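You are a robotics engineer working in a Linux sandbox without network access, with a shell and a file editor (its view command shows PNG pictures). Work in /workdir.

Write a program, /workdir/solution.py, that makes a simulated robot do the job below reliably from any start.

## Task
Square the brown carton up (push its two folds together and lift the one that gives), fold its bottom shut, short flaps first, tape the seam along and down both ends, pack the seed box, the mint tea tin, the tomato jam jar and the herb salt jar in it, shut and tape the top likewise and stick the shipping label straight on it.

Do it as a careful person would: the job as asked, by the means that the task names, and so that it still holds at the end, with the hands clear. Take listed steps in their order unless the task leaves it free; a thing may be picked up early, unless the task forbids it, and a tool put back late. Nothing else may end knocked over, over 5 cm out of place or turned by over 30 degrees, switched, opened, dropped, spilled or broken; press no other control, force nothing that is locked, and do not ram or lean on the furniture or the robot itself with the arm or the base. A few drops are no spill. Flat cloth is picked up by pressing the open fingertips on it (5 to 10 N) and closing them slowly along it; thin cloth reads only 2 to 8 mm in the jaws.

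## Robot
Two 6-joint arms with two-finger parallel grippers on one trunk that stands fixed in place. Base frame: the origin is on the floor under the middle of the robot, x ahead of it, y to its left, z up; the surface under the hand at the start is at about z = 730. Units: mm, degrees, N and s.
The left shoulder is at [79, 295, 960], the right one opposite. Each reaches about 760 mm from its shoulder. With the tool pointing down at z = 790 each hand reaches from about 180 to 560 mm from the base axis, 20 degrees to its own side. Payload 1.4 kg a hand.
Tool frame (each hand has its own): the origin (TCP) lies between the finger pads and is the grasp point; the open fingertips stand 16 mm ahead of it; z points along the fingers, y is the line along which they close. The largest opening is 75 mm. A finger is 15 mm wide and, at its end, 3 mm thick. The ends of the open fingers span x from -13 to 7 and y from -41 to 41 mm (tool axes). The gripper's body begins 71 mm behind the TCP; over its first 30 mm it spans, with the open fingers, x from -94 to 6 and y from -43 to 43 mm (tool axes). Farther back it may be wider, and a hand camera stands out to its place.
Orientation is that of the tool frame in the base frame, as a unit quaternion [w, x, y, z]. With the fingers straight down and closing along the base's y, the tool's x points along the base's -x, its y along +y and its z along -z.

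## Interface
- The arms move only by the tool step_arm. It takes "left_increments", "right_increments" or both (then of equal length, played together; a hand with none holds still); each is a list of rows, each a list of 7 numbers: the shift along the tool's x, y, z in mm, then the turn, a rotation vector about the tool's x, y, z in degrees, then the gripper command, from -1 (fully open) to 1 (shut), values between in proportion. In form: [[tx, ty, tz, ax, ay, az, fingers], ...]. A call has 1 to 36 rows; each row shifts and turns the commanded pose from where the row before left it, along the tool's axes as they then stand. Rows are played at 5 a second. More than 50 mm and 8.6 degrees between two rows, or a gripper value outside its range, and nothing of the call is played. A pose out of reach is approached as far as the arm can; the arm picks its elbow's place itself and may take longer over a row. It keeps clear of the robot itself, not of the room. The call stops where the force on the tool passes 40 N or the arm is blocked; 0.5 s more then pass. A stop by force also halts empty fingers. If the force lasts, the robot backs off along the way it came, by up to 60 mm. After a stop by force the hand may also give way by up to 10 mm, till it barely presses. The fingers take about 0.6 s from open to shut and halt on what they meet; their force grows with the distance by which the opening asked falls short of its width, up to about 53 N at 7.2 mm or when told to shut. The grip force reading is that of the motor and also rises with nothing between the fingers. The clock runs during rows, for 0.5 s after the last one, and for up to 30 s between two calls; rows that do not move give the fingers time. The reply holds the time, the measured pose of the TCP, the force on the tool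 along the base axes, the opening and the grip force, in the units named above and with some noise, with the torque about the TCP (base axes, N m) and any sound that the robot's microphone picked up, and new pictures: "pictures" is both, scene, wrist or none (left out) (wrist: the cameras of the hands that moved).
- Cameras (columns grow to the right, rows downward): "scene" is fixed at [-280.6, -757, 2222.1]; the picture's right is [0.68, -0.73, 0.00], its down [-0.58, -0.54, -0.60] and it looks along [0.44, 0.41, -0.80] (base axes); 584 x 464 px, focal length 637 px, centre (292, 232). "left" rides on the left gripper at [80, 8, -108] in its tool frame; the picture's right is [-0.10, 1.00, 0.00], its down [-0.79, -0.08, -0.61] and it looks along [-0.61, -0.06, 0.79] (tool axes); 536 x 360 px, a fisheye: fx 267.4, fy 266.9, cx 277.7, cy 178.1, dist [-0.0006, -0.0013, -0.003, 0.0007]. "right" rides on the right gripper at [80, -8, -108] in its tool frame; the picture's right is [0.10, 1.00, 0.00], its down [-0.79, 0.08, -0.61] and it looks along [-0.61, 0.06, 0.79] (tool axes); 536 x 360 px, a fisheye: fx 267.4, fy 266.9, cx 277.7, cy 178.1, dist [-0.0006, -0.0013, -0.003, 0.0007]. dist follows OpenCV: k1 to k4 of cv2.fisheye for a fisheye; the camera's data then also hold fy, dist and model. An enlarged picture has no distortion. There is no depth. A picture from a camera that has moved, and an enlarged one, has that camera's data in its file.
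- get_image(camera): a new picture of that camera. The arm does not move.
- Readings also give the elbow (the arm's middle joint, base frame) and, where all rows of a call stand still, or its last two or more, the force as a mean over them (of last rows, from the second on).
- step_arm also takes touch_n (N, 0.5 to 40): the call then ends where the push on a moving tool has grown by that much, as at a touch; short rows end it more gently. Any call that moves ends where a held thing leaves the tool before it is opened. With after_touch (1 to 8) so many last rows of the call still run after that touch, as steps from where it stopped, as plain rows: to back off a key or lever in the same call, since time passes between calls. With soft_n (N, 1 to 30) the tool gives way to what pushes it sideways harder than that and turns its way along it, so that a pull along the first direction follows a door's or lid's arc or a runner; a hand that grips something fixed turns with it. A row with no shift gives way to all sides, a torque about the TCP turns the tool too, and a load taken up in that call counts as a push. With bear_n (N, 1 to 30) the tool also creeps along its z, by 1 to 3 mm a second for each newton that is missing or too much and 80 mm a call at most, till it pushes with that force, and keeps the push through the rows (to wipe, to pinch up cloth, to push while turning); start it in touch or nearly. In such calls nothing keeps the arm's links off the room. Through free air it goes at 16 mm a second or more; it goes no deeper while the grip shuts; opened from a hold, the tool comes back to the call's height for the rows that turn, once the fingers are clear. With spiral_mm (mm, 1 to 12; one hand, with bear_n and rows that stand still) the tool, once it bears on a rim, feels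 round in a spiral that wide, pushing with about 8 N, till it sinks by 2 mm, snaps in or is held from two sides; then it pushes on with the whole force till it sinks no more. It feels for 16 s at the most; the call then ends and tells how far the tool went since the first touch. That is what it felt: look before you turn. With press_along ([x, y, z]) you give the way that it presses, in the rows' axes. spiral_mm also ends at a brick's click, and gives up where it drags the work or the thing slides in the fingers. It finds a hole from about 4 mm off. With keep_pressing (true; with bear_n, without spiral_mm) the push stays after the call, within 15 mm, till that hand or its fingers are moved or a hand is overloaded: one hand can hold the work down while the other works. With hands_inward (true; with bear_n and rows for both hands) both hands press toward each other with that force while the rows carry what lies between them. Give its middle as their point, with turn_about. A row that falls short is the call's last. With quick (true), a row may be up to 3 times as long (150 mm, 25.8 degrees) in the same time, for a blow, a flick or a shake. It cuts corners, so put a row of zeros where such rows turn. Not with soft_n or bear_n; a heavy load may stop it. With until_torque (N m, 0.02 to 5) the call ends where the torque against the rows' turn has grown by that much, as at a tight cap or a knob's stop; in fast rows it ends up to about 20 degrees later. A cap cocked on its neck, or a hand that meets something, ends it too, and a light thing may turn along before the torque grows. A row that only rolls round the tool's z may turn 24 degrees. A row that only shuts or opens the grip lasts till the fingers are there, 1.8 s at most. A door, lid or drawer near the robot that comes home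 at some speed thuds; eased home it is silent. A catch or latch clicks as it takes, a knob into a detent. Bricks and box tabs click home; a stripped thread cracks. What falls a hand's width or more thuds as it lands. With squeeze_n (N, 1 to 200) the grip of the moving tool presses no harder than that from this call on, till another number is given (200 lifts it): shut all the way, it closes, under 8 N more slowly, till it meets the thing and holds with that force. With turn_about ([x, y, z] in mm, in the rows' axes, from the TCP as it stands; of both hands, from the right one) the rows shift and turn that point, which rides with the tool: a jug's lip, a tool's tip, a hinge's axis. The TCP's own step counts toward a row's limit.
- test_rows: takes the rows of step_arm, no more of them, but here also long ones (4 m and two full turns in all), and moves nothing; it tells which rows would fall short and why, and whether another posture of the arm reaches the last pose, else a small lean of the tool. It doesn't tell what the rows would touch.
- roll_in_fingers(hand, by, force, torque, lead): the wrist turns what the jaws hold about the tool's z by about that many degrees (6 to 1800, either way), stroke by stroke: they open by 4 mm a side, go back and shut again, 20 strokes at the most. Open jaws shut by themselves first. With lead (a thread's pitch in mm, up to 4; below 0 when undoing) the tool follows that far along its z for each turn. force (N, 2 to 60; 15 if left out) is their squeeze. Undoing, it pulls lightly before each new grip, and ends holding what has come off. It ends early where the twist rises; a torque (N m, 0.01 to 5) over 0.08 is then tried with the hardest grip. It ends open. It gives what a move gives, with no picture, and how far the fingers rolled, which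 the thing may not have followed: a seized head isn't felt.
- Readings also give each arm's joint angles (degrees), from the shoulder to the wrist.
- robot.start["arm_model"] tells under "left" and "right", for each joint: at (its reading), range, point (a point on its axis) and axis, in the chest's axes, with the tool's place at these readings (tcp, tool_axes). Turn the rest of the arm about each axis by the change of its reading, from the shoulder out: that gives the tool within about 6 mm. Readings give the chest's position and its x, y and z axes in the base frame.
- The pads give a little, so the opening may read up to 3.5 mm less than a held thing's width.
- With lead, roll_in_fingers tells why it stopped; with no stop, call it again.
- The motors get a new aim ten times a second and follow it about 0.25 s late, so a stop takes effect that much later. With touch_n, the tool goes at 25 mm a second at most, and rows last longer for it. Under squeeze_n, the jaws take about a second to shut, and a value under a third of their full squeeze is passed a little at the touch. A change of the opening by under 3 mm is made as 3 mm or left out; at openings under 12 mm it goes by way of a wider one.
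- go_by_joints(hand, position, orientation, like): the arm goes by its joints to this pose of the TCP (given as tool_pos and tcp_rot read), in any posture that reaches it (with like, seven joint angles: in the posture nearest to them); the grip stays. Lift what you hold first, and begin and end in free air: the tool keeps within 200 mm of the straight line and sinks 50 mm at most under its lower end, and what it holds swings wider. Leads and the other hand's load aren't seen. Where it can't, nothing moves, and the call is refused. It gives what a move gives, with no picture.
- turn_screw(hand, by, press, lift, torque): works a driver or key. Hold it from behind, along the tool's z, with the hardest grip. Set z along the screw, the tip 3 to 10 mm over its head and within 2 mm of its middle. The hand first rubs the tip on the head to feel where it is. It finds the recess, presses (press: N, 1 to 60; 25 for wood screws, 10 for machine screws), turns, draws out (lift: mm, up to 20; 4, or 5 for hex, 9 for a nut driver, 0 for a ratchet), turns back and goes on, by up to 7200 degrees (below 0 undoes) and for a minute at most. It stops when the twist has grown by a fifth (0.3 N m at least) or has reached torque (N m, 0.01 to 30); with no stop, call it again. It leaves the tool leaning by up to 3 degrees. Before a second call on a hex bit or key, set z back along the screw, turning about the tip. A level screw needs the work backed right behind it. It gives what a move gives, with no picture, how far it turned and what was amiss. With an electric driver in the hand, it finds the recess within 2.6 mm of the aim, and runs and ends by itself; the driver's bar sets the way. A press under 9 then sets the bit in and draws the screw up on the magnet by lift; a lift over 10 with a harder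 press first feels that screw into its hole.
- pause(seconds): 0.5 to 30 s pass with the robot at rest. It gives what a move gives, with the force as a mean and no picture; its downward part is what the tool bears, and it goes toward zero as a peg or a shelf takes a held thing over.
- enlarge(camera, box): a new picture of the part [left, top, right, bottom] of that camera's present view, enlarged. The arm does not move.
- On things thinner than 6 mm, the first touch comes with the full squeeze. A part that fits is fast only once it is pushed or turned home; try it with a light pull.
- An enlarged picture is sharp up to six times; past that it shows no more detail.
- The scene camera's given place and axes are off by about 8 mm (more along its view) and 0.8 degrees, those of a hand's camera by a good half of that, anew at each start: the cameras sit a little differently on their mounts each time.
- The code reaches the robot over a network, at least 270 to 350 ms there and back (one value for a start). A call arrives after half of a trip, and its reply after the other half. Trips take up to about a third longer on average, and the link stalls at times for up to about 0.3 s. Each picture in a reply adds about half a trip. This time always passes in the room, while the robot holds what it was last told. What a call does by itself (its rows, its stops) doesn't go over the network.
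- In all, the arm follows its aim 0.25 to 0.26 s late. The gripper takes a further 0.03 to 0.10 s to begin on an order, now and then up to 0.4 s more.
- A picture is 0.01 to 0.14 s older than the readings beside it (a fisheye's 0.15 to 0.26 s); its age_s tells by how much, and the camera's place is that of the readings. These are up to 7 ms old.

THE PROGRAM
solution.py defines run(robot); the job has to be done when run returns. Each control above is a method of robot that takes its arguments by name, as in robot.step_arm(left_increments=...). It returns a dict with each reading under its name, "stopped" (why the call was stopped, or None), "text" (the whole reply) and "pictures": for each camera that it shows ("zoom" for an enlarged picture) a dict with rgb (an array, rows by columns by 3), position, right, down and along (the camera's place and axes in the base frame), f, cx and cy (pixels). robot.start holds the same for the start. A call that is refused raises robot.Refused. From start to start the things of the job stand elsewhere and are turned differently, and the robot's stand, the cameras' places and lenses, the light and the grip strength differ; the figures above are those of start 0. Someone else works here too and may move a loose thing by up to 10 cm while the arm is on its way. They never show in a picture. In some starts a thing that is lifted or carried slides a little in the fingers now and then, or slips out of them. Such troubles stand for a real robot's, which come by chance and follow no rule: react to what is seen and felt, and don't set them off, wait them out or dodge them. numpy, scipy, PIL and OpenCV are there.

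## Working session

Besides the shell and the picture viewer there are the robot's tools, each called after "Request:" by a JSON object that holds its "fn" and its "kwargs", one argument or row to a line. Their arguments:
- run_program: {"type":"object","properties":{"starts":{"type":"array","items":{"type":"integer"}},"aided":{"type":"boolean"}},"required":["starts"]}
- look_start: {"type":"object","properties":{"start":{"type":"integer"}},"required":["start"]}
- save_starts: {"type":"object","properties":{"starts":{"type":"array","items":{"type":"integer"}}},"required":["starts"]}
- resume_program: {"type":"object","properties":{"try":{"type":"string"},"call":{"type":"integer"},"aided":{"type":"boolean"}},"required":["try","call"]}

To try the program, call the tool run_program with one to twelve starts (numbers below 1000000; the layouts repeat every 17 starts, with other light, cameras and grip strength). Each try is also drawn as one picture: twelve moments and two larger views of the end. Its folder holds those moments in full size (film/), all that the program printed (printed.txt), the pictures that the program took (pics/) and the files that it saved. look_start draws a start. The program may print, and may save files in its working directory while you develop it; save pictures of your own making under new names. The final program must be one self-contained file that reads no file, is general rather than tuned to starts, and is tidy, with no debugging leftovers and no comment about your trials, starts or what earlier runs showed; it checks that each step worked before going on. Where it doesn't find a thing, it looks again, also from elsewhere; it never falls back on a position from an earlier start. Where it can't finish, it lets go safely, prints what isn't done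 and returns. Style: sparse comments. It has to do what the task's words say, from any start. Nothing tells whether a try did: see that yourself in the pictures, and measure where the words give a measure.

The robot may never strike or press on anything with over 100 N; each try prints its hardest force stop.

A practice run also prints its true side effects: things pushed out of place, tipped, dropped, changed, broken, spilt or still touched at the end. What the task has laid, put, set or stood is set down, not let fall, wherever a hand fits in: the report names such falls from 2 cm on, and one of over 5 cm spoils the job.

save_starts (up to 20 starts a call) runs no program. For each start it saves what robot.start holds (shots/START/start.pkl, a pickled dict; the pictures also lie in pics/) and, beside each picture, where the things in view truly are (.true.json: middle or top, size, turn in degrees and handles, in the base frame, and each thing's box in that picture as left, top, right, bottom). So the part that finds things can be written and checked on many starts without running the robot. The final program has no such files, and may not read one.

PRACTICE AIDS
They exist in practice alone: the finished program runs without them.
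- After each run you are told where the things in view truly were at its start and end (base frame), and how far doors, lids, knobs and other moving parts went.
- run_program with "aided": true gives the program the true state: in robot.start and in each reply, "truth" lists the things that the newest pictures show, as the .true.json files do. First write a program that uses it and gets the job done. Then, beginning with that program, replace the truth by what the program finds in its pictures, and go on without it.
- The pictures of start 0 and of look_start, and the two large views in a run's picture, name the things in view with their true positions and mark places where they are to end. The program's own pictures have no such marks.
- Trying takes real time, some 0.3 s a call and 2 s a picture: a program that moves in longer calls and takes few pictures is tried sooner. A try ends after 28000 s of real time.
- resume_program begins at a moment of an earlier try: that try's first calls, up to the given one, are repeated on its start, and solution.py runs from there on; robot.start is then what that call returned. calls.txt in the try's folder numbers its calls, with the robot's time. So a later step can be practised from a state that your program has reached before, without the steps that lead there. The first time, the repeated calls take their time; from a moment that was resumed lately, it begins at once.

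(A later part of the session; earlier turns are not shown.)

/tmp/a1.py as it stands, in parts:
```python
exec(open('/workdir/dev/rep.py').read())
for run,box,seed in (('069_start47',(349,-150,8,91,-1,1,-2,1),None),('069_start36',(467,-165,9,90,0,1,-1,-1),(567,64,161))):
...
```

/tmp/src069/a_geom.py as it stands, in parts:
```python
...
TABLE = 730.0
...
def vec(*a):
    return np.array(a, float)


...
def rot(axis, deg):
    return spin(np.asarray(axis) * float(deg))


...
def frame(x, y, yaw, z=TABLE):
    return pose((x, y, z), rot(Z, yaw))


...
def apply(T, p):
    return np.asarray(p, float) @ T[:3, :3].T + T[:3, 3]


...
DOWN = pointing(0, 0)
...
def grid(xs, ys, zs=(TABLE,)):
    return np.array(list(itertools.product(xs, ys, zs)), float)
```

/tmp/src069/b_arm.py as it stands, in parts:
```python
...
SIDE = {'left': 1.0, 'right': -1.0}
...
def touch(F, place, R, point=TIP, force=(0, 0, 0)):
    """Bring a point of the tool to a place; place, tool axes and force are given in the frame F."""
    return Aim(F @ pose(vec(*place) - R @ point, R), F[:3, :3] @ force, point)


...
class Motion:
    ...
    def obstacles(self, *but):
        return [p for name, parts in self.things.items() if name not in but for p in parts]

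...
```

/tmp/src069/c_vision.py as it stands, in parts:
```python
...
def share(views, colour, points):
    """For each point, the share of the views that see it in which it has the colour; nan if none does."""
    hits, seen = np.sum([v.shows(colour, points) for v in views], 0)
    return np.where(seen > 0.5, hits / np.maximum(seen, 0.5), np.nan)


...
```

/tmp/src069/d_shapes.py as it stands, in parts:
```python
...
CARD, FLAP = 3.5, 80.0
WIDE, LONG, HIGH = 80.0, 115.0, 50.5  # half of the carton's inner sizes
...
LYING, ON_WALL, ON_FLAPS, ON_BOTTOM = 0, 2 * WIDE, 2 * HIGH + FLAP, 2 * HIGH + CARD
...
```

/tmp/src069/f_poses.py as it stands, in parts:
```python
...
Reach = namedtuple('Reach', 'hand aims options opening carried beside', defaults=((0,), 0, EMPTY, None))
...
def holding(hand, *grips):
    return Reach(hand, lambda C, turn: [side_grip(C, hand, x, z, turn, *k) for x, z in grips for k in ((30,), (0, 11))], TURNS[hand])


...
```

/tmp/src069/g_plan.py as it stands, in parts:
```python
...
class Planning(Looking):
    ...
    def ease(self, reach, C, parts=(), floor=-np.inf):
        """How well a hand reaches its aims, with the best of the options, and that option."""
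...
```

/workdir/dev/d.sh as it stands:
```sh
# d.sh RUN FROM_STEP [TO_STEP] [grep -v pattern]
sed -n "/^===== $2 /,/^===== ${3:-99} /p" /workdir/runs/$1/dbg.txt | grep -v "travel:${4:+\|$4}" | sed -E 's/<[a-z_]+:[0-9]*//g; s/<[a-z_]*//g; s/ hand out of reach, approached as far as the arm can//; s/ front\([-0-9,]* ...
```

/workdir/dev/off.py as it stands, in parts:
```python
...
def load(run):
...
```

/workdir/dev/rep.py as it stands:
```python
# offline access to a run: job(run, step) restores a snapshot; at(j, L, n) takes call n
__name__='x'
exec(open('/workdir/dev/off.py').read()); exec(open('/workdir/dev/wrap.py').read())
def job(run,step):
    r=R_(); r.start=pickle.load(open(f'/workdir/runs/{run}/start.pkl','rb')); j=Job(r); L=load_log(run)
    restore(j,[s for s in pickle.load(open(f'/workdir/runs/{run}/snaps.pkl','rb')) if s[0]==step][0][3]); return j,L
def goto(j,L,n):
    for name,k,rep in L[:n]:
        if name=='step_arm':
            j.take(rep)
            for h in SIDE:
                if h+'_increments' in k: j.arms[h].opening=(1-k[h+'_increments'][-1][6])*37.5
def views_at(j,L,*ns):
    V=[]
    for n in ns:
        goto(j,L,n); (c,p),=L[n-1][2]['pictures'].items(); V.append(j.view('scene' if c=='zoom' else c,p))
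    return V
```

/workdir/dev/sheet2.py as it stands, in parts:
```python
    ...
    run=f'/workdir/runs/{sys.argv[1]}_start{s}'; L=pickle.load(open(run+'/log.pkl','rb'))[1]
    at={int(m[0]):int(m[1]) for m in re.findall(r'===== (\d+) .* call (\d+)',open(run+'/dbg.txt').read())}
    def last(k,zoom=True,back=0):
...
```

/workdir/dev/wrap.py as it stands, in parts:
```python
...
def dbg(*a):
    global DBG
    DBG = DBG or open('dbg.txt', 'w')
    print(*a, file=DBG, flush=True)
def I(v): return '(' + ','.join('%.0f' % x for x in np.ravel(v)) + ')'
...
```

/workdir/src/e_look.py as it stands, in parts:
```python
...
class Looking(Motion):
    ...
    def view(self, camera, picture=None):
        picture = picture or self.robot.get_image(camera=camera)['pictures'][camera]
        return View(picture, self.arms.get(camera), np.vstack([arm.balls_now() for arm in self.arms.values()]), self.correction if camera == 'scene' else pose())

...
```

```bash
cd /workdir; cat > /tmp/d1.py <<'E'
exec(open('/workdir/dev/rep.py').read())
import re,glob,sys
def pics_between(L,a,b): return [i+1 for i in range(a,b) if L[i][0] in('get_image','enlarge')]
for run in sorted(glob.glob('/workdir/runs/069_*')+glob.glob('/workdir/runs/067_*'))[int(sys.argv[1])::2]:
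    run=run.split('/')[-1]
    try:
        snaps=pickle.load(open(f'/workdir/runs/{run}/snaps.pkl','rb'))
        calls={int(m[1]):int(m[2]) for m in re.finditer(r'===== (\d+) .* call (\d+)',open(f'/workdir/runs/{run}/dbg.txt').read())}
        out=run
        for step in (5,6):
            j,L=job(run,step); n=calls[step]
            ns=pics_between(L,n-8,n+1)
            z=[i for i in ns if L[i-1][0]=='enlarge'][-1]
            V=views_at(j,L,*[i for i in ns if i>=z])
            C=frame(*j.box[:3],TABLE+ON_FLAPS+CARD)
            ys=range(-90,91,15)
            sh=lambda xs,V: np.nanmean(share(V,'tape',apply(C,grid(xs,ys,[0]))))
            out+=f' | top {j.top} n{len(V)} '+' '.join(f'{sh((-8,0,8),[v]):.2f}/{sh((-60,-48,48,60),[v]):.2f}' for v in V)+f' => {sh((-8,0,8),V)-sh((-60,-48,48,60),V):.2f}'
        print(out)
    except Exception as e: print(run,'ERR',repr(e)[:60])
E
(python3 /tmp/d1.py 0 > /tmp/o0 2>/dev/null & python3 /tmp/d1.py 1 > /tmp/o1 2>/dev/null; wait); cat /tmp/o0 /tmp/o1; cat /tmp/a1.py; cat dev/pl1.py
```

```text
067_start17 | top 181.0 n3 1.00/0.00 nan/nan 1.00/0.00 => 1.00 | top 104.5 n4 0.00/0.02 0.23/0.00 0.00/0.00 0.00/0.00 => 0.01
067_start19 | top 181.0 n4 0.34/0.00 nan/0.00 1.00/0.00 0.95/0.00 => 0.74 | top 104.5 n3 0.14/0.16 0.00/0.04 0.13/0.00 => 0.01
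067_start21 | top 181.0 n3 1.00/0.00 nan/nan 1.00/0.00 => 1.00 | top 104.5 n3 0.02/0.00 nan/0.00 0.00/0.00 => 0.01
067_start24 | top 181.0 n4 1.00/0.00 nan/0.00 1.00/0.00 1.00/0.00 => 1.00 | top 104.5 n4 0.13/0.13 nan/0.00 0.02/0.03 0.00/0.02 => -0.01
067_start27 | top 181.0 n2 0.68/0.00 1.00/0.00 => 0.69 | top 104.5 n2 0.00/0.00 0.07/0.00 => 0.04
067_start31 | top 181.0 n3 1.00/0.00 1.00/0.00 1.00/0.00 => 1.00 | top 104.5 n3 0.00/0.00 0.28/0.00 0.00/0.02 => 0.04
069_start34 | top 181.0 n3 1.00/0.00 nan/nan 1.00/0.00 => 1.00 | top 104.5 n3 0.00/0.00 nan/0.00 0.01/0.00 => 0.00
069_start37 | top 181.0 n3 1.00/0.00 nan/0.00 1.00/0.00 => 1.00 | top 104.5 n3 0.00/0.00 nan/0.00 0.03/0.03 => 0.01
069_start40 | top 181.0 n4 1.00/0.00 nan/0.00 1.00/0.00 1.00/0.00 => 1.00 | top 104.5 n4 0.58/0.00 0.94/0.00 1.00/0.00 1.00/0.00 => 0.88
069_start43 | top 181.0 n3 0.87/0.00 1.00/0.00 1.00/0.00 => 0.96 | top 104.5 n3 0.14/0.33 0.00/0.00 0.00/0.00 => -0.06
069_start46 | top 181.0 n3 1.00/0.00 nan/0.00 0.96/0.00 => 0.99 | top 104.5 n3 0.00/0.00 nan/0.00 0.03/0.04 => -0.01
069_start49 | top 181.0 n3 1.00/0.00 nan/0.00 1.00/0.00 => 1.00 | top 104.5 n3 0.00/0.00 0.00/0.00 0.00/0.00 => 0.00
067_start18 | top 181.0 n3 1.00/0.00 nan/0.00 1.00/0.00 => 1.00 | top 104.5 n3 0.00/0.00 0.00/0.06 0.00/0.00 => -0.01
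067_start20 | top 181.0 n3 1.00/0.00 nan/0.00 0.50/0.00 => 0.99 | top 104.5 n4 0.00/0.01 nan/nan 0.07/0.07 0.00/0.02 => -0.01
067_start22 | top 181.0 n3 1.00/0.00 1.00/0.00 0.95/0.00 => 0.99 | top 104.5 n4 0.00/0.00 0.00/0.00 0.00/0.00 0.00/0.00 => 0.00
067_start26 | top 181.0 n4 1.00/0.00 1.00/0.00 1.00/0.00 1.00/0.00 => 1.00 | top 104.5 n4 0.01/0.10 0.00/0.00 0.00/0.00 0.00/0.02 => -0.04
067_start30 | top 181.0 n3 1.00/0.00 nan/0.00 1.00/0.00 => 1.00 | top 104.5 n4 0.00/0.03 nan/0.00 0.00/0.04 0.00/0.07 => -0.04
067_start33 ERR IndexError('list index out of range')
069_start36 | top 181.0 n3 1.00/0.00 nan/0.00 1.00/0.00 => 1.00 | top 104.5 n4 0.01/0.00 0.20/0.00 0.00/0.00 0.00/0.02 => 0.01
069_start39 | top 181.0 n3 1.00/0.00 1.00/0.00 0.95/0.00 => 0.99 | top 104.5 n4 0.33/0.08 0.06/0.06 0.08/0.05 0.14/0.11 => 0.09
069_start42 | top 181.0 n3 0.69/0.00 nan/0.00 0.91/0.00 => 0.81 | top 104.5 n3 0.00/0.00 nan/0.00 0.01/0.00 => 0.01
069_start45 | top 181.0 n3 1.00/0.00 1.00/0.00 1.00/0.00 => 1.00 | top 104.5 n3 0.07/0.27 0.00/0.00 0.02/0.07 => -0.08
069_start47 | top 181.0 n4 1.00/0.02 nan/0.00 1.00/0.00 1.00/0.00 => 1.00 | top 104.5 n4 0.00/0.00 nan/0.00 0.00/0.00 0.00/0.09 => -0.02
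069_start50 | top 181.0 n3 1.00/0.00 nan/0.00 0.75/0.00 => 0.98 | top 104.5 n3 0.00/0.00 nan/0.00 0.01/0.10 => -0.04
exec(open('/workdir/dev/rep.py').read())
for run,box,seed in (('069_start47',(349,-150,8,91,-1,1,-2,1),None),('069_start36',(467,-165,9,90,0,1,-1,-1),(567,64,161))):
    j,L=job(run,6); j.packed=set(); j.box=vec(*box); j.things['carton']=carton_at(j.top,j.box)
    if seed: j.note(SEED,Seen(ITEMS[SEED],vec(*seed),1))
    print(run,j.edge,{n[:4]:I(s.place) for n,s in j.known.items()},'free',len(j.free_spots(SEED)))
    plans=j.puts(SEED,'right',j.slots(SEED),FLOOR); print([(round(p.ease,1),p.tilt,p.z,I(p.put)) for p in plans])
    print('direct',j.with_pick(SEED,plans)); print('over',j.hand_over(SEED,plans[0]))
    beside=apply(frame(*j.box[:3]),BESIDE); offset=grip_azimuths(j.known[SEED].parts,0)[0]
    S=sorted(j.free_spots(SEED),key=lambda s:np.linalg.norm(s-beside))[:150]
    print([(I(s[:2]),[round(j.picks(SEED,'right',(*s[:2],a-offset),plans[0])[0],1) for a in bearing_of('left',s)+vec(0,45,-45)]) for s in S[:12]])
    for z,t in itertools.product((22,),TILTS): print(t,round(j.picks(SEED,'left',j.known[SEED].place,Transfer(0,'left',t,z))[0],1),end='; ')
    print()
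exec(open('/workdir/dev/off.py').read())
from layouts import truth
EDGE=[220,230,330,180,230,330,330,230,275,280,180,330,280,130,230,240,180]
FL=[(470,-60,10),(439,-191,20),(514,-158,-6),(360,-37,0),(410,-137,0),(510,-87,0),(468,-92,16),(407,-204,13),(460,-137,0),(453,-174,2),(360,-237,0),(510,-87,0),(460,-37,0),(255,-105,29),(336,-209,3),(397,-143,33),(335,-155,-10)]
GUNS={4:(444,-550,5),2:(596,-534,-11),6:(556,-453,-3),10:(394,-650,5),13:(345,-527,22),15:(505,-469,-4)}
def setup(s):
    r=R_(); r.start=pickle.load(open(f'/workdir/shots/{s}/start.pkl','rb')); j=Job(r); T=truth(s)
    j.edge=EDGE[s]; j.things['beyond']=beyond(j.edge); j.ground=grid(j.edge + np.arange(48, 340, 16), np.arange(-100, min(400,T['wooden tray']['centre'][1]-160) if 'wooden tray' in T else 400, 16))
    j.note('carton',Seen(FLAT,vec(*FL[s]),1)); j.box=np.r_[FL[s],2]
    g=GUNS.get(s,(j.edge+214,FL[s][1]-413+(FL[s][2]>5)*60,5)); j.note('gun',Seen(GUN,vec(*g),1)); j.gun_home=vec(*g)
    t=T['shipping label']; j.note('label',Seen(LABEL+FEEDER,vec(*t['centre'][:2],t['yaw']+90),1))
    for n in ITEMS: t=T[n]; j.note(n,Seen(ITEMS[n],vec(*t['centre'][:2],t['yaw']+90),1))
    return j
TASKS=((SQUARING, 0), (STANDING_UP, ON_FLAPS), (TAPING, ON_FLAPS), (TURNING_OVER, ON_FLAPS), (OPENING_OUT, ON_BOTTOM), (PACKING, ON_BOTTOM), (FOLDING, ON_BOTTOM), (TAPING, ON_BOTTOM))
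if __name__=='__main__':
  for s in map(int,sys.argv[1:]):
    j=setup(s); t=time.time(); taken=j.work_room()
    print(s,'e',j.edge,*['%d,%d,%d:%.0f'%(*j.plan[id(k),top],j.suited(k,top,j.plan[id(k),top],j.fixtures(k))) for k,top in TASKS],'| way:',[n[:4] for n in ITEMS if clearance(taken,j.things[n])<10],'t%.0f'%(time.time()-t),flush=True)
```

```bash
cd /workdir; W=150 sh dev/d.sh 069_start40 5 6 'xxx' | head -40; cat > /tmp/c1.py <<'E'
exec(open('/workdir/dev/rep.py').read())
j,L=job('069_start40',5)
print(I(j.box),j.edge,j.top)
for place in ((526,-128,52),(540,-120,60),(560,-150,30),(580,-150,10),(520,-60,50),(500,-135,41),(550,-250,50)):
    C=frame(*place,TABLE+ON_FLAPS)
    print(place)
    for h in SIDE:
        print('  ',h,[(x,[round(j.ease(holding(h,(x,-34))._replace(options=[t]),C,j.obstacles('carton'))[0]) for t in (12,0,-12,-24,-36,-48)]) for x in (0,-30,-55)])
E
python3 /tmp/c1.py
```

```text
===== 5 turn the carton upright call 217
place_for (530,-135,16)
option left 0
option right -32
option left 0
option right -8
  221 t667 hold_sides:1810 L(435,-46,878) f(-2,2,0) w0 R(574,-180,912) f(-1,-3,14) w0 
  222 t669 hold_sides:1811 L(445,-59,895) f(-4,4,-0) w0 R(564,-169,914) f(3,-3,12) w0 
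  223 t673 carry:1820 L(509,-41,912) f(-2,1,5) w0 R(552,-210,909) f(-0,1,11) w0 
  224 t676 carry:1821 L(495,13,887) f(2,-1,-1) w0 R(580,-259,910) f(-5,4,11) w0 
    fit (523,-143,21,91,85,90,83,90) q0.23 n67 [1.5 2.  1.3 1.  3.9 2.8 3.8 2.8] 3
    fit (544,-129,47,93,83,90,87,90) q0.39 n122 [1.2 1.3 1.5 0.7 3.2 2.8 5.5 2.8] 3
    fit (551,-135,61,89,89,90,93,90) q0.73 n193 [0.6 1.  0.7 0.6 2.9 2.8 3.7 2.8] 3
BOX (551,-135,61,89,89,90,93,90) true 
place_for (530,-135,16)
option left -12
option right -32
option left 0
option right -8
ANCHOR right False
ANCHOR right True
ANCHOR right False
ANCHOR right True
  234 t700 hold_sides:1810 L(449,-69,882) f(-2,2,0) w0 R(541,-186,868) f(-2,0,1) w0 
ANCHOR right False
ANCHOR right True
  236 t703 hold_sides:1811 L(457,-78,892) f(-2,3,-1) w0 R(533,-182,864) f(3,0,1) w0 
ANCHOR right True
  238 t706 carry:1820 L(458,-78,897) f(0,0,-2) w0 R(547,-221,884) f(4,-2,-0) w0 
  239 t708 carry:1821 L(415,-51,888) f(2,-3,-0) w0 R(579,-283,885) f(-5,1,-1) w0 
ANCHOR left True
    fit (544,-130,13,91,84,90,85,90) q0.23 n67 [1.2 2.  1.  1.  4.5 2.8 4.  2.8] 3
    fit (550,-117,41,92,81,90,92,90) q0.20 n62 [1.8 2.8 2.1 1.3 3.8 2.8 5.5 2.8] 3
    fit (577,-103,64,90,89,90,98,90) q0.84 n214 [0.7 1.  0.8 0.8 3.2 2.8 5.  2.8] 3
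BOX (577,-103,64,90,89,90,98,90) true 
place_for (530,-135,16)
option left -12
option right -32
option left 0
option right -8
(526,-128,52,90,84,90,87,90) 338 181.0
(526, -128, 52)
   left [(0, [8, 8, 8, 8, 8, 8]), (-30, [8, 8, 8, 8, 8, 8]), (-55, [5, 8, 8, 8, 8, 8])]
   right [(0, [-82, -69, -56, -44, -35, -28]), (-30, [-73, -61, -49, -39, -31, -29]), (-55, [-66, -55, -44, -35, -29, -29])]
(540, -120, 60)
   left [(0, [2, 6, 8, 8, 8, 7]), (-30, [-2, 2, 5, 8, 8, 6]), (-55, [-5, -2, 1, 2, 2, -2])]
   right [(0, [-101, -89, -79, -70, -64, -64]), (-30, [-93, -83, -73, -65, -61, -63]), (-55, [-87, -77, -69, -62, -59, -62])]
(560, -150, 30)
   left [(0, [8, 8, 8, 8, 8, 8]), (-30, [8, 8, 8, 8, 8, 8]), (-55, [8, 8, 8, 8, 8, 8])]
   right [(0, [-60, -41, -23, -4, 8, 8]), (-30, [-49, -31, -13, 7, 8, 8]), (-55, [-40, -23, -6, 8, 8, 8])]
(580, -150, 10)
   left [(0, [8, 8, 8, 8, 8, 8]), (-30, [8, 8, 8, 8, 8, 8]), (-55, [8, 8, 8, 8, 8, 8])]
   right [(0, [-26, -3, 8, 8, 8, 8]), (-30, [-13, 8, 8, 8, 8, 8]), (-55, [-2, 8, 8, 8, 8, 8])]
(520, -60, 50)
   left [(0, [8, 8, 8, 8, 8, 8]), (-30, [8, 8, 8, 8, 8, 8]), (-55, [8, 8, 8, 8, 8, 8])]
   right [(0, [-76, -60, -44, -28, -13, 7]), (-30, [-66, -51, -36, -21, -7, 6]), (-55, [-58, -44, -29, -16, -3, 6])]
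(500, -135, 41)
   left [(0, [8, 8, 8, 8, 8, 8]), (-30, [8, 8, 8, 8, 8, 8]), (-55, [8, 8, 8, 8, 8, 8])]
   right [(0, [-51, -35, -19, -4, 8, 7]), (-30, [-41, -26, -11, 4, 8, 6]), (-55, [-33, -19, -6, 8, 8, 6])]
(550, -250, 50)
   left [(0, [7, 8, 8, 8, 8, 8]), (-30, [4, 8, 8, 8, 8, 8]), (-55, [2, 7, 8, 8, 8, 8])]
   right [(0, [-97, -88, -79, -72, -69, -71]), (-30, [-91, -82, -74, -68, -66, -70]), (-55, [-86, -77, -70, -66, -64, -68])]
```

```bash
cd /workdir; cat > /tmp/c2.py <<'E'
import re,glob,numpy as np
for run in sorted(glob.glob('runs/069_*')+glob.glob('runs/067_*')):
    last=None;out=[];pend=False
    for l in open(run+'/dbg.txt'):
        if l.startswith('BOX'):
            v=np.array(eval(l.split()[1]))[:3]
            if pend: out.append(f'{last}->{v-last}'); pend=False
            last=v
        if l.startswith('TAPE'): pend=True
    print(run[5:],*out)
E
python3 /tmp/c2.py; cat > /tmp/c1.py <<'E'
exec(open('/workdir/dev/rep.py').read())
j,L=job('069_start40',5)
def sg(C, hand, x, z, turn, lean, out=0, force=0):
    s = SIDE[hand]
    R = rot(Y, turn) @ rot(X, -s * lean) @ rot(Y, -25) @ DOWN
    return touch(C, (x, s * (LONG + CARD + out), z), R, vec(7, -3 * s, 16), (0, -s * force, 0))
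for place in ((526,-128,52),(510,-128,52),(506,-128,47),(540,-120,60),(500,-135,41)):
    C=frame(*place,TABLE+ON_FLAPS)
    print(place)
    for lean in (32,22,14):
        print('  ',lean,[(x,[round(j.ease(Reach('right',lambda C,t:[sg(C,'right',x,-34,t,lean,*k) for k in ((22,),(0,11))],[t]),C,j.obstacles('carton'))[0]) for t in (-20,-32,-44,-56)]) for x in (0,-40)])
E
python3 /tmp/c1.py
```

```text
067_start17 [ 410 -137   38]->[10  3  2] [ 471 -137   39]->[4 1 1]
067_start18 [ 427 -133   37]->[23  2 10] [ 428 -136   34]->[17 -7  7]
067_start19 [ 486 -165   35]->[5 5 1] [ 517 -118   40]->[2 1 0]
067_start20 [ 397 -116   37]->[6 1 1] [ 427 -106   38]->[ 0  1 -1]
067_start21 [ 411 -130   37]->[10  3  2] [ 438 -120   37]->[5 0 0]
067_start22 [ 485 -163   37]->[10  1  3] [499 -87  42]->[ 5 -1  1]
067_start24 [ 427 -152   38]->[12  5  3] [ 457 -105   38]->[ 7 -1  1]
067_start26 [ 486 -136   42]->[4 2 1]
067_start27 [ 352 -209   27]->[7 2 1] [ 428 -169   33]->[2 0 1]
067_start30 [ 411 -148   38]->[5 1 1]
067_start31 [ 411 -134   38]->[18  4  4] [ 429 -130   42]->[ 0  1 -1] [ 454 -127   37]->[1 2 0]
067_start33
069_start34 [ 426 -149   37]->[8 2 2] [ 456 -119   38]->[0 2 0]
069_start36 [ 502 -133   41]->[2 0 0]
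069_start37 [ 425 -135   36]->[7 3 2] [ 425 -121   32]->[0 0 0] [ 425 -121   32]->[2 0 0]
069_start39 [ 501 -137   41]->[14  2  5]
069_start40 [ 501 -132   42]->[25  4 10]
069_start42 [ 441 -118   44]->[8 3 1]
069_start43 [ 484 -139   42]->[7 3 1] [485 -93  42]->[0 2 0]
069_start45 [ 500 -134   41]->[7 3 3] [ 515 -116   40]->[0 1 0]
069_start46 [ 442 -151   39]->[11  2  1] [ 459 -124   38]->[ 0  0 -1]
069_start47 [ 393 -117   37]->[8 4 1]
069_start49 [441 -89  43]->[ 5  4 -1] [ 429 -153   33]->[1 0 0]
069_start50 [ 380 -164   31]->[6 3 0] [ 424 -138   33]->[ 1  2 -1]
(526, -128, 52)
   32 [(0, [-44, -34, -25, -21]), (-40, [-37, -28, -24, -33])]
   22 [(0, [-25, -10, 7, 4]), (-40, [-17, -4, 8, 2])]
   14 [(0, [-10, 8, 8, 8]), (-40, [-1, 8, 8, 7])]
(510, -128, 52)
   32 [(0, [-37, -26, -18, -15]), (-40, [-29, -21, -17, -32])]
   22 [(0, [-17, -2, 8, 3]), (-40, [-9, 6, 8, 1])]
   14 [(0, [-2, 8, 8, 8]), (-40, [8, 8, 8, 7])]
(506, -128, 47)
   32 [(0, [-23, -10, 5, -1]), (-40, [-14, -4, 7, 0])]
   22 [(0, [-4, 8, 8, 7]), (-40, [7, 8, 8, 3])]
   14 [(0, [8, 8, 8, 8]), (-40, [8, 8, 8, 8])]
(540, -120, 60)
   32 [(0, [-69, -62, -59, -69]), (-40, [-62, -57, -57, -67])]
   22 [(0, [-48, -37, -26, -11]), (-40, [-42, -32, -25, -21])]
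   14 [(0, [-32, -18, -3, 6]), (-40, [-25, -12, 0, 3])]
(500, -135, 41)
   32 [(0, [-6, 8, 8, 1]), (-40, [6, 8, 8, -1])]
   22 [(0, [8, 8, 8, 8]), (-40, [8, 8, 8, 7])]
   14 [(0, [8, 8, 8, 8]), (-40, [8, 8, 8, 8])]
```

```bash
cd /workdir; time python3 /tmp/a1.py 2>&1 | cut -c1-700; cat /tmp/sub.py; cat dev/wrap.py | head -120
```

```text
069_start47 138 {'cart': '(253,-99,29)', 'gun': '(345,-517,22)', 'labe': '(449,118,10)', 'seed': '(255,260,111)', 'herb': '(386,283,5)', 'toma': '(218,364,-310)', 'mint': '(298,156,-301)'} free 65
[(np.float64(4.1), 0, np.float64(27.0), '(395,-144,-74,24)'), (np.float64(3.6), -10, np.float64(27.0), '(395,-144,-90,24)'), (np.float64(3.1), 0, np.float64(22.0), '(395,-144,-74,24)'), (np.float64(2.9), -10, np.float64(22.0), '(395,-144,-90,20)')]
direct Transfer(ease=np.float64(-13.07123479254031), hand='right', tilt=-10, z=np.float64(22.0), pick=(np.float64(255.288467266391), np.float64(260.1307465755112), np.float64(200.7024294647469)), put=(np.float64(394.55233116211224), np.float64(-143.598037355837), np.float64(-90.0), 20), level=737.0)
over Transfer(ease=np.float64(-14.678727464198658), hand='left', tilt=10, z=np.float64(27.0), pick=(np.float64(255.288467266391), np.float64(260.1307465755112), np.float64(380.7024294647469)), put=(np.float64(234.0), np.float64(60.0), np.float64(-99.05788812861766)), level=730.0)
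[('(298,44)', [np.float64(-4.6), np.float64(2.9), np.float64(-9.5)]), ('(298,28)', [np.float64(-7.7), np.float64(0.9), np.float64(-5.2)]), ('(314,28)', [np.float64(-7.3), np.float64(-3.1), np.float64(-3.8)]), ('(282,44)', [np.float64(-4.2), np.float64(5.1), np.float64(-9.7)]), ('(282,28)', [np.float64(-8.2), np.float64(5.1), np.float64(-4.0)]), ('(282,60)', [np.float64(1.2), np.float64(3.6), np.float64(-2.1)]), ('(266,44)', [np.float64(-3.8), np.float64(0.4), np.float64(-8.0)]), ('(266,28)', [np.float64(-8.6), np.float64(-0.1), np.float64(-9.7)]), ('(266,60)', [np.float64(0.9), np.float64(1.0), np.float64(-0.5)]), ('(346,44)', [np.float64(-6.0), np.float64(-5.0), np.float64(-5.4)]), ('(346,6
0 -5.6; 10 -14.7; -10 4.3; 22 -23.6; -18 -0.7; 35 -30.4; -26 -7.0; 45 -33.3; 53 -34.2; 
069_start36 333 {'cart': '(513,-148,-4)', 'gun': '(544,-503,40)', 'labe': '(688,154,-25)', 'seed': '(567,64,161)', 'herb': '(512,178,22)', 'toma': '(429,252,-128)', 'mint': '(394,160,2)'} free 147
[(np.float64(4.6), 0, np.float64(27.0), '(512,-158,99,24)'), (np.float64(4.2), -10, np.float64(27.0), '(512,-158,-89,24)'), (np.float64(3.2), 0, np.float64(22.0), '(512,-158,99,24)'), (np.float64(2.9), -10, np.float64(22.0), '(512,-158,107,24)'), (np.float64(0.2), -18, np.float64(22.0), '(512,-158,-89,24)')]
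direct Transfer(ease=np.float64(-22.6936071278472), hand='right', tilt=-18, z=np.float64(22.0), pick=(np.float64(567.0), np.float64(64.0), np.float64(251.0)), put=(np.float64(512.4336636673763), np.float64(-157.80401460814937), np.float64(-89.0), 24), level=737.0)
over Transfer(ease=np.float64(-14.716499336637526), hand='left', tilt=-18, z=np.float64(22.0), pick=(np.float64(567.0), np.float64(64.0), np.float64(431.0)), put=(np.float64(381.0), np.float64(44.0), np.float64(6.427366695017767)), level=730.0)
[('(413,28)', [np.float64(-0.4), np.float64(1.5), np.float64(-8.1)]), ('(429,28)', [np.float64(-1.0), np.float64(-4.7), np.float64(-7.4)]), ('(413,12)', [np.float64(-8.7), np.float64(2.9), np.float64(-4.2)]), ('(429,12)', [np.float64(-7.7), np.float64(0.4), np.float64(-3.4)]), ('(413,44)', [np.float64(5.3), np.float64(-3.9), np.float64(-4.4)]), ('(397,28)', [np.float64(0.2), 8.0, np.float64(-7.8)]), ('(429,44)', [np.float64(5.4), np.float64(-10.1), np.float64(-2.4)]), ('(397,12)', [np.float64(-8.5), np.float64(3.5), np.float64(-5.3)]), ('(397,44)', [np.float64(6.3), 2, np.float64(-3.1)]), ('(445,28)', [np.float64(-1.7), np.float64(-11.1), np.float64(-5.9)]), ('(445,44)', [np.float64(5.7), np
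0 -15.6; 10 -17.5; -10 -14.7; 22 -15.6; -18 -14.7; 35 -14.9; -26 -15.4; 45 -15.8; 53 -17.6; 
def sub(f,a,b):
    f=f if '/' in f else __import__('glob').glob(f'/workdir/src/{f}_*.py')[0]
    s=open(f).read(); assert s.count(a)==1,(f,a,s.count(a)); open(f,'w').write(s.replace(a,b))
def cut(f,a,b,new):
    f=f if '/' in f else __import__('glob').glob(f'/workdir/src/{f}_*.py')[0]
    s=open(f).read(); assert s.count(a)==1,(f,a,s.count(a)); i=s.index(a); k=len(s) if b is None else s.index(b,i); open(f,'w').write(s[:i]+new+s[k:])

# ---- development wrapper
import pickle, time, sys, copy, traceback, io, glob
np.set_printoptions(precision=1, suppress=True, linewidth=200)
DBG = None
def dbg(*a):
    global DBG
    DBG = DBG or open('dbg.txt', 'w')
    print(*a, file=DBG, flush=True)
def I(v): return '(' + ','.join('%.0f' % x for x in np.ravel(v)) + ')'
class Log:
    def __init__(s, robot):
        s.r, s.start, s.Refused, s.L, s.truth, s.clock = robot, robot.start, robot.Refused, [], {}, 0
        s.note(robot.start)
    def note(s, r):
        s.clock = r.get('clock', s.clock)
        for t in r.get('truth', []): s.truth[t['name']] = {**t, 'n': len(s.L)}
    def __getattr__(s, n):
        def f(**k):
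            r = getattr(s.r, n)(**k)
            small = {c: {**p, 'rgb': cv2.imencode('.jpg', np.asarray(p['rgb'], np.uint8), [cv2.IMWRITE_JPEG_QUALITY, 97])[1].tobytes()} for c, p in (r.get('pictures') or {}).items()}
            s.L.append((n, k, {**r, 'pictures': small})); s.note(r); return r
        return f
class Pk(pickle.Pickler):
    def persistent_id(s, o):
        if isinstance(o, Part): return ('Part', o.outline, o.z0, o.z1, o.colour, o.T)
        if isinstance(o, tuple) and hasattr(o, '_fields'): return (type(o).__name__, *o)
class Un(pickle.Unpickler):
    def persistent_load(s, p): return globals()[p[0]](*p[1:])
def state_of(j):
    d = {k: v for k, v in j.__dict__.items() if k not in ('robot', 'arms', 'left', 'right', 'blank', 'scene', 'reply', 'plan', 'measured', 'log') and not callable(v)}
    d['_arms'] = {h: dict(a.__dict__) for h, a in j.arms.items()}; d['_clock'] = j.reply['clock']; d['_scene'] = j.scene.T
    b = io.BytesIO()
    try: Pk(b).dump(d)
    except Exception as e: dbg('no snapshot', e)
    return b.getvalue()
def restore(j, b):
    d = Un(io.BytesIO(b)).load()
    for h, a in d.pop('_arms').items(): j.arms[h].__dict__.update(a)
    j.scene.T = d.pop('_scene'); j.__dict__.update(d)
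    for n, s in j.known.items():
        ref = {'gun': GUN, **ITEMS}.get(n)
        if ref and np.allclose(s.parts[0].T, ref[0].T): j.known[n] = s._replace(parts=ref)
    if hasattr(j, 'grip') and np.allclose(j.grip, GUN_GRIP): j.grip = GUN_GRIP
def carton_truth(T):
    try:
        f, b, l = (T['brown carton' + n] for n in ('', ' back wall', ' left wall'))
        return I((vec(*f['centre']) + b['centre']) / 2) + ' front' + I(f['centre']) + ' yaw%.0f sq%.0f ' % (f['yaw'] + 90, l['now']) + I([t['now'] for n, t in sorted(T.items()) if 'flap' in n])
    except Exception as e: return ''
def instrument(j, g, shots=()):
    def where():
        return '<'.join(f'{f.name}:{f.lineno}' for f in traceback.extract_stack()[::-1] if f.filename.endswith('solution.py') and f.name not in ('play', 'move', 'both', 'where', 'wrapped', 'jaws', 'run', 'develop', '<lambda>', 'after_play', 'steps'))[:60]
    def hook(name, after):
        f = getattr(j, name)
        def wrapped(*a, **k):
            try: r = f(*a, **k)
            except Trouble as t:
                if name == 'play': dbg('!!', t); after_play(None, a, k)
                raise
            after(r, a, k); return r
        setattr(j, name, wrapped)
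    def after_play(r, a, k):
        w = where(); t = j.reply['text']; extra = ' '.join(l[:90] for l in t.splitlines() if 'heard' in l or 'short by' in l)
        dbg(f'  {len(g.L)} t{g.clock:.0f} {w}', *[f'{h[0].upper()}{I(j.tip(h))} f{I(j.force(h))} w{j.width(h):.0f}' for h in a[0]], extra)
        if w.startswith('lay_tape') and 'right' in a[0]:
            dbg('        roller', I(apply(inv(j.crease_frame()), j.tip('right', apply(inv(j.grip), ROLLER))) - CARD * Z))
        if any(w.startswith(s + ':') for s in shots) and 'carton' in j.things:
            j.overview(corners_of(j.things['carton'])); dbg('      pic', len(g.L), carton_truth(g.truth))
    def after_note(r, a, k):
        t = g.truth.get({'gun': 'red tape gun', 'label': 'shipping label', 'carton': 'brown carton'}.get(a[0], a[0]))
        dbg('NOTE', a[0], I(a[1].place), '%.2f' % a[1].score, I(a[1].parts[0].T[2, :3] * 10), t and f"true {I(t['centre'])} {t['yaw'] + 90:.0f}")
    hook('play', after_play); hook('note', after_note); hook('anchor', lambda r, a, k: dbg('ANCHOR', a[0], r)); hook('lay_tape', lambda r, a, k: dbg('TAPE', r))
    hook('locate', lambda r, a, k: dbg('BOX', I(r), 'true', carton_truth(g.truth)))
    hook('place_for', lambda r, a, k: dbg('place_for', I(r)) if 'work_room' not in where() else 0)
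    hook('take_gun', lambda r, a, k: dbg('TAKE', r, I(rotvec(a[0][:3, :3])), a[1:]))
    hook('option', lambda r, a, k: dbg('option', a[0].hand, r))
    hook('take_stock', lambda r, a, k: dbg('STOCK edge', j.edge, r))
    hook('transfer', lambda r, a, k: dbg('TRANSFER', r, a[0], a[1].hand, 'ease%.1f' % a[1].ease, a[1].tilt, I(a[1].pick), I(a[1].put)))
    def after_tape(r, a, k):
        if 'ends' in shots:
            for h in SIDE:
                end(h, (-70, 0))
    def end(h, zs):
        j.park(OTHER[h]); j.look(h, apply(j.crease_frame(), grid((-30, 30), [126 * SIDE[h]], zs)), 1, (230, 380)); dbg('      pic', len(g.L), 'end', h)
    hook('stick_label', after_tape)
    global fit, calibrate
    fit0, cal0 = fit, calibrate
    def fit(*a, **k):
        r = fit0(*a, **k)
        if 'locate' in where()[:24]: dbg('    fit', I(r.values), 'q%.2f n%d' % (r.quality, r.points), r.doubt, len(a[2]))
        return r
    def calibrate(*a):
        r = cal0(*a); dbg('CAL', r[:3], *[x.errors for x in a[0]]); return r
def develop(robot, FROM=None, stop=None, shots=(), steps=None, patch=None):
    g = Log(robot); snaps, first, t0 = [], 0, time.time()
    if FROM:
        start0 = pickle.load(open(f'/workdir/runs/{FROM}/start.pkl', 'rb')); real = g.start; g.start = start0; j = Job(g)
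        old = pickle.load(open(f'/workdir/runs/{FROM}/snaps.pkl', 'rb'))
        first, _, _, b = min(old, key=lambda s: abs(s[2] - real['clock'])); restore(j, b); j.take(real)
        if patch: first = patch(j, first)
        for h, a in j.arms.items():
            a.opening = 75 if j.width(h) > 70 else j.width(h); a.cmd = a.read; j.anchor(h)
    else:
        j = Job(g); start0 = robot.start
    pickle.dump(start0, open('start.pkl', 'wb'))
    instrument(j, g, shots)
    try:
        for k, (what, step) in list(enumerate(steps(j) if steps else j.steps()))[first:stop]:
            call = max([i + 1 for i, c in enumerate(g.L) if c[0] == 'step_arm'], default=0)
            snaps.append((k, call, j.reply['clock'], state_of(j))); dbg('=====', k, what, 'call', call)
            print(f'{k}:{g.clock:.0f}', end=' '); pickle.dump(snaps, open('snaps.pkl', 'wb')); pickle.dump((g.start, g.L), open('log.pkl', 'wb'))
            step()
        snaps.append((k + 1, len(g.L), j.reply['clock'], state_of(j))); print('END')
    except Exception:
        dbg(traceback.format_exc()); print(traceback.format_exc()[-420:])
    try:
        j.let_go()
    finally:
        pickle.dump(snaps, open('snaps.pkl', 'wb')); pickle.dump((g.start, g.L), open('log.pkl', 'wb')); print(f't{g.clock:.0f} real {time.time() - t0:.0f} cpu {time.process_time():.0f}')
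def load_log(run):
real	0m4.937s
user	0m4.971s
sys	0m0.146s
```

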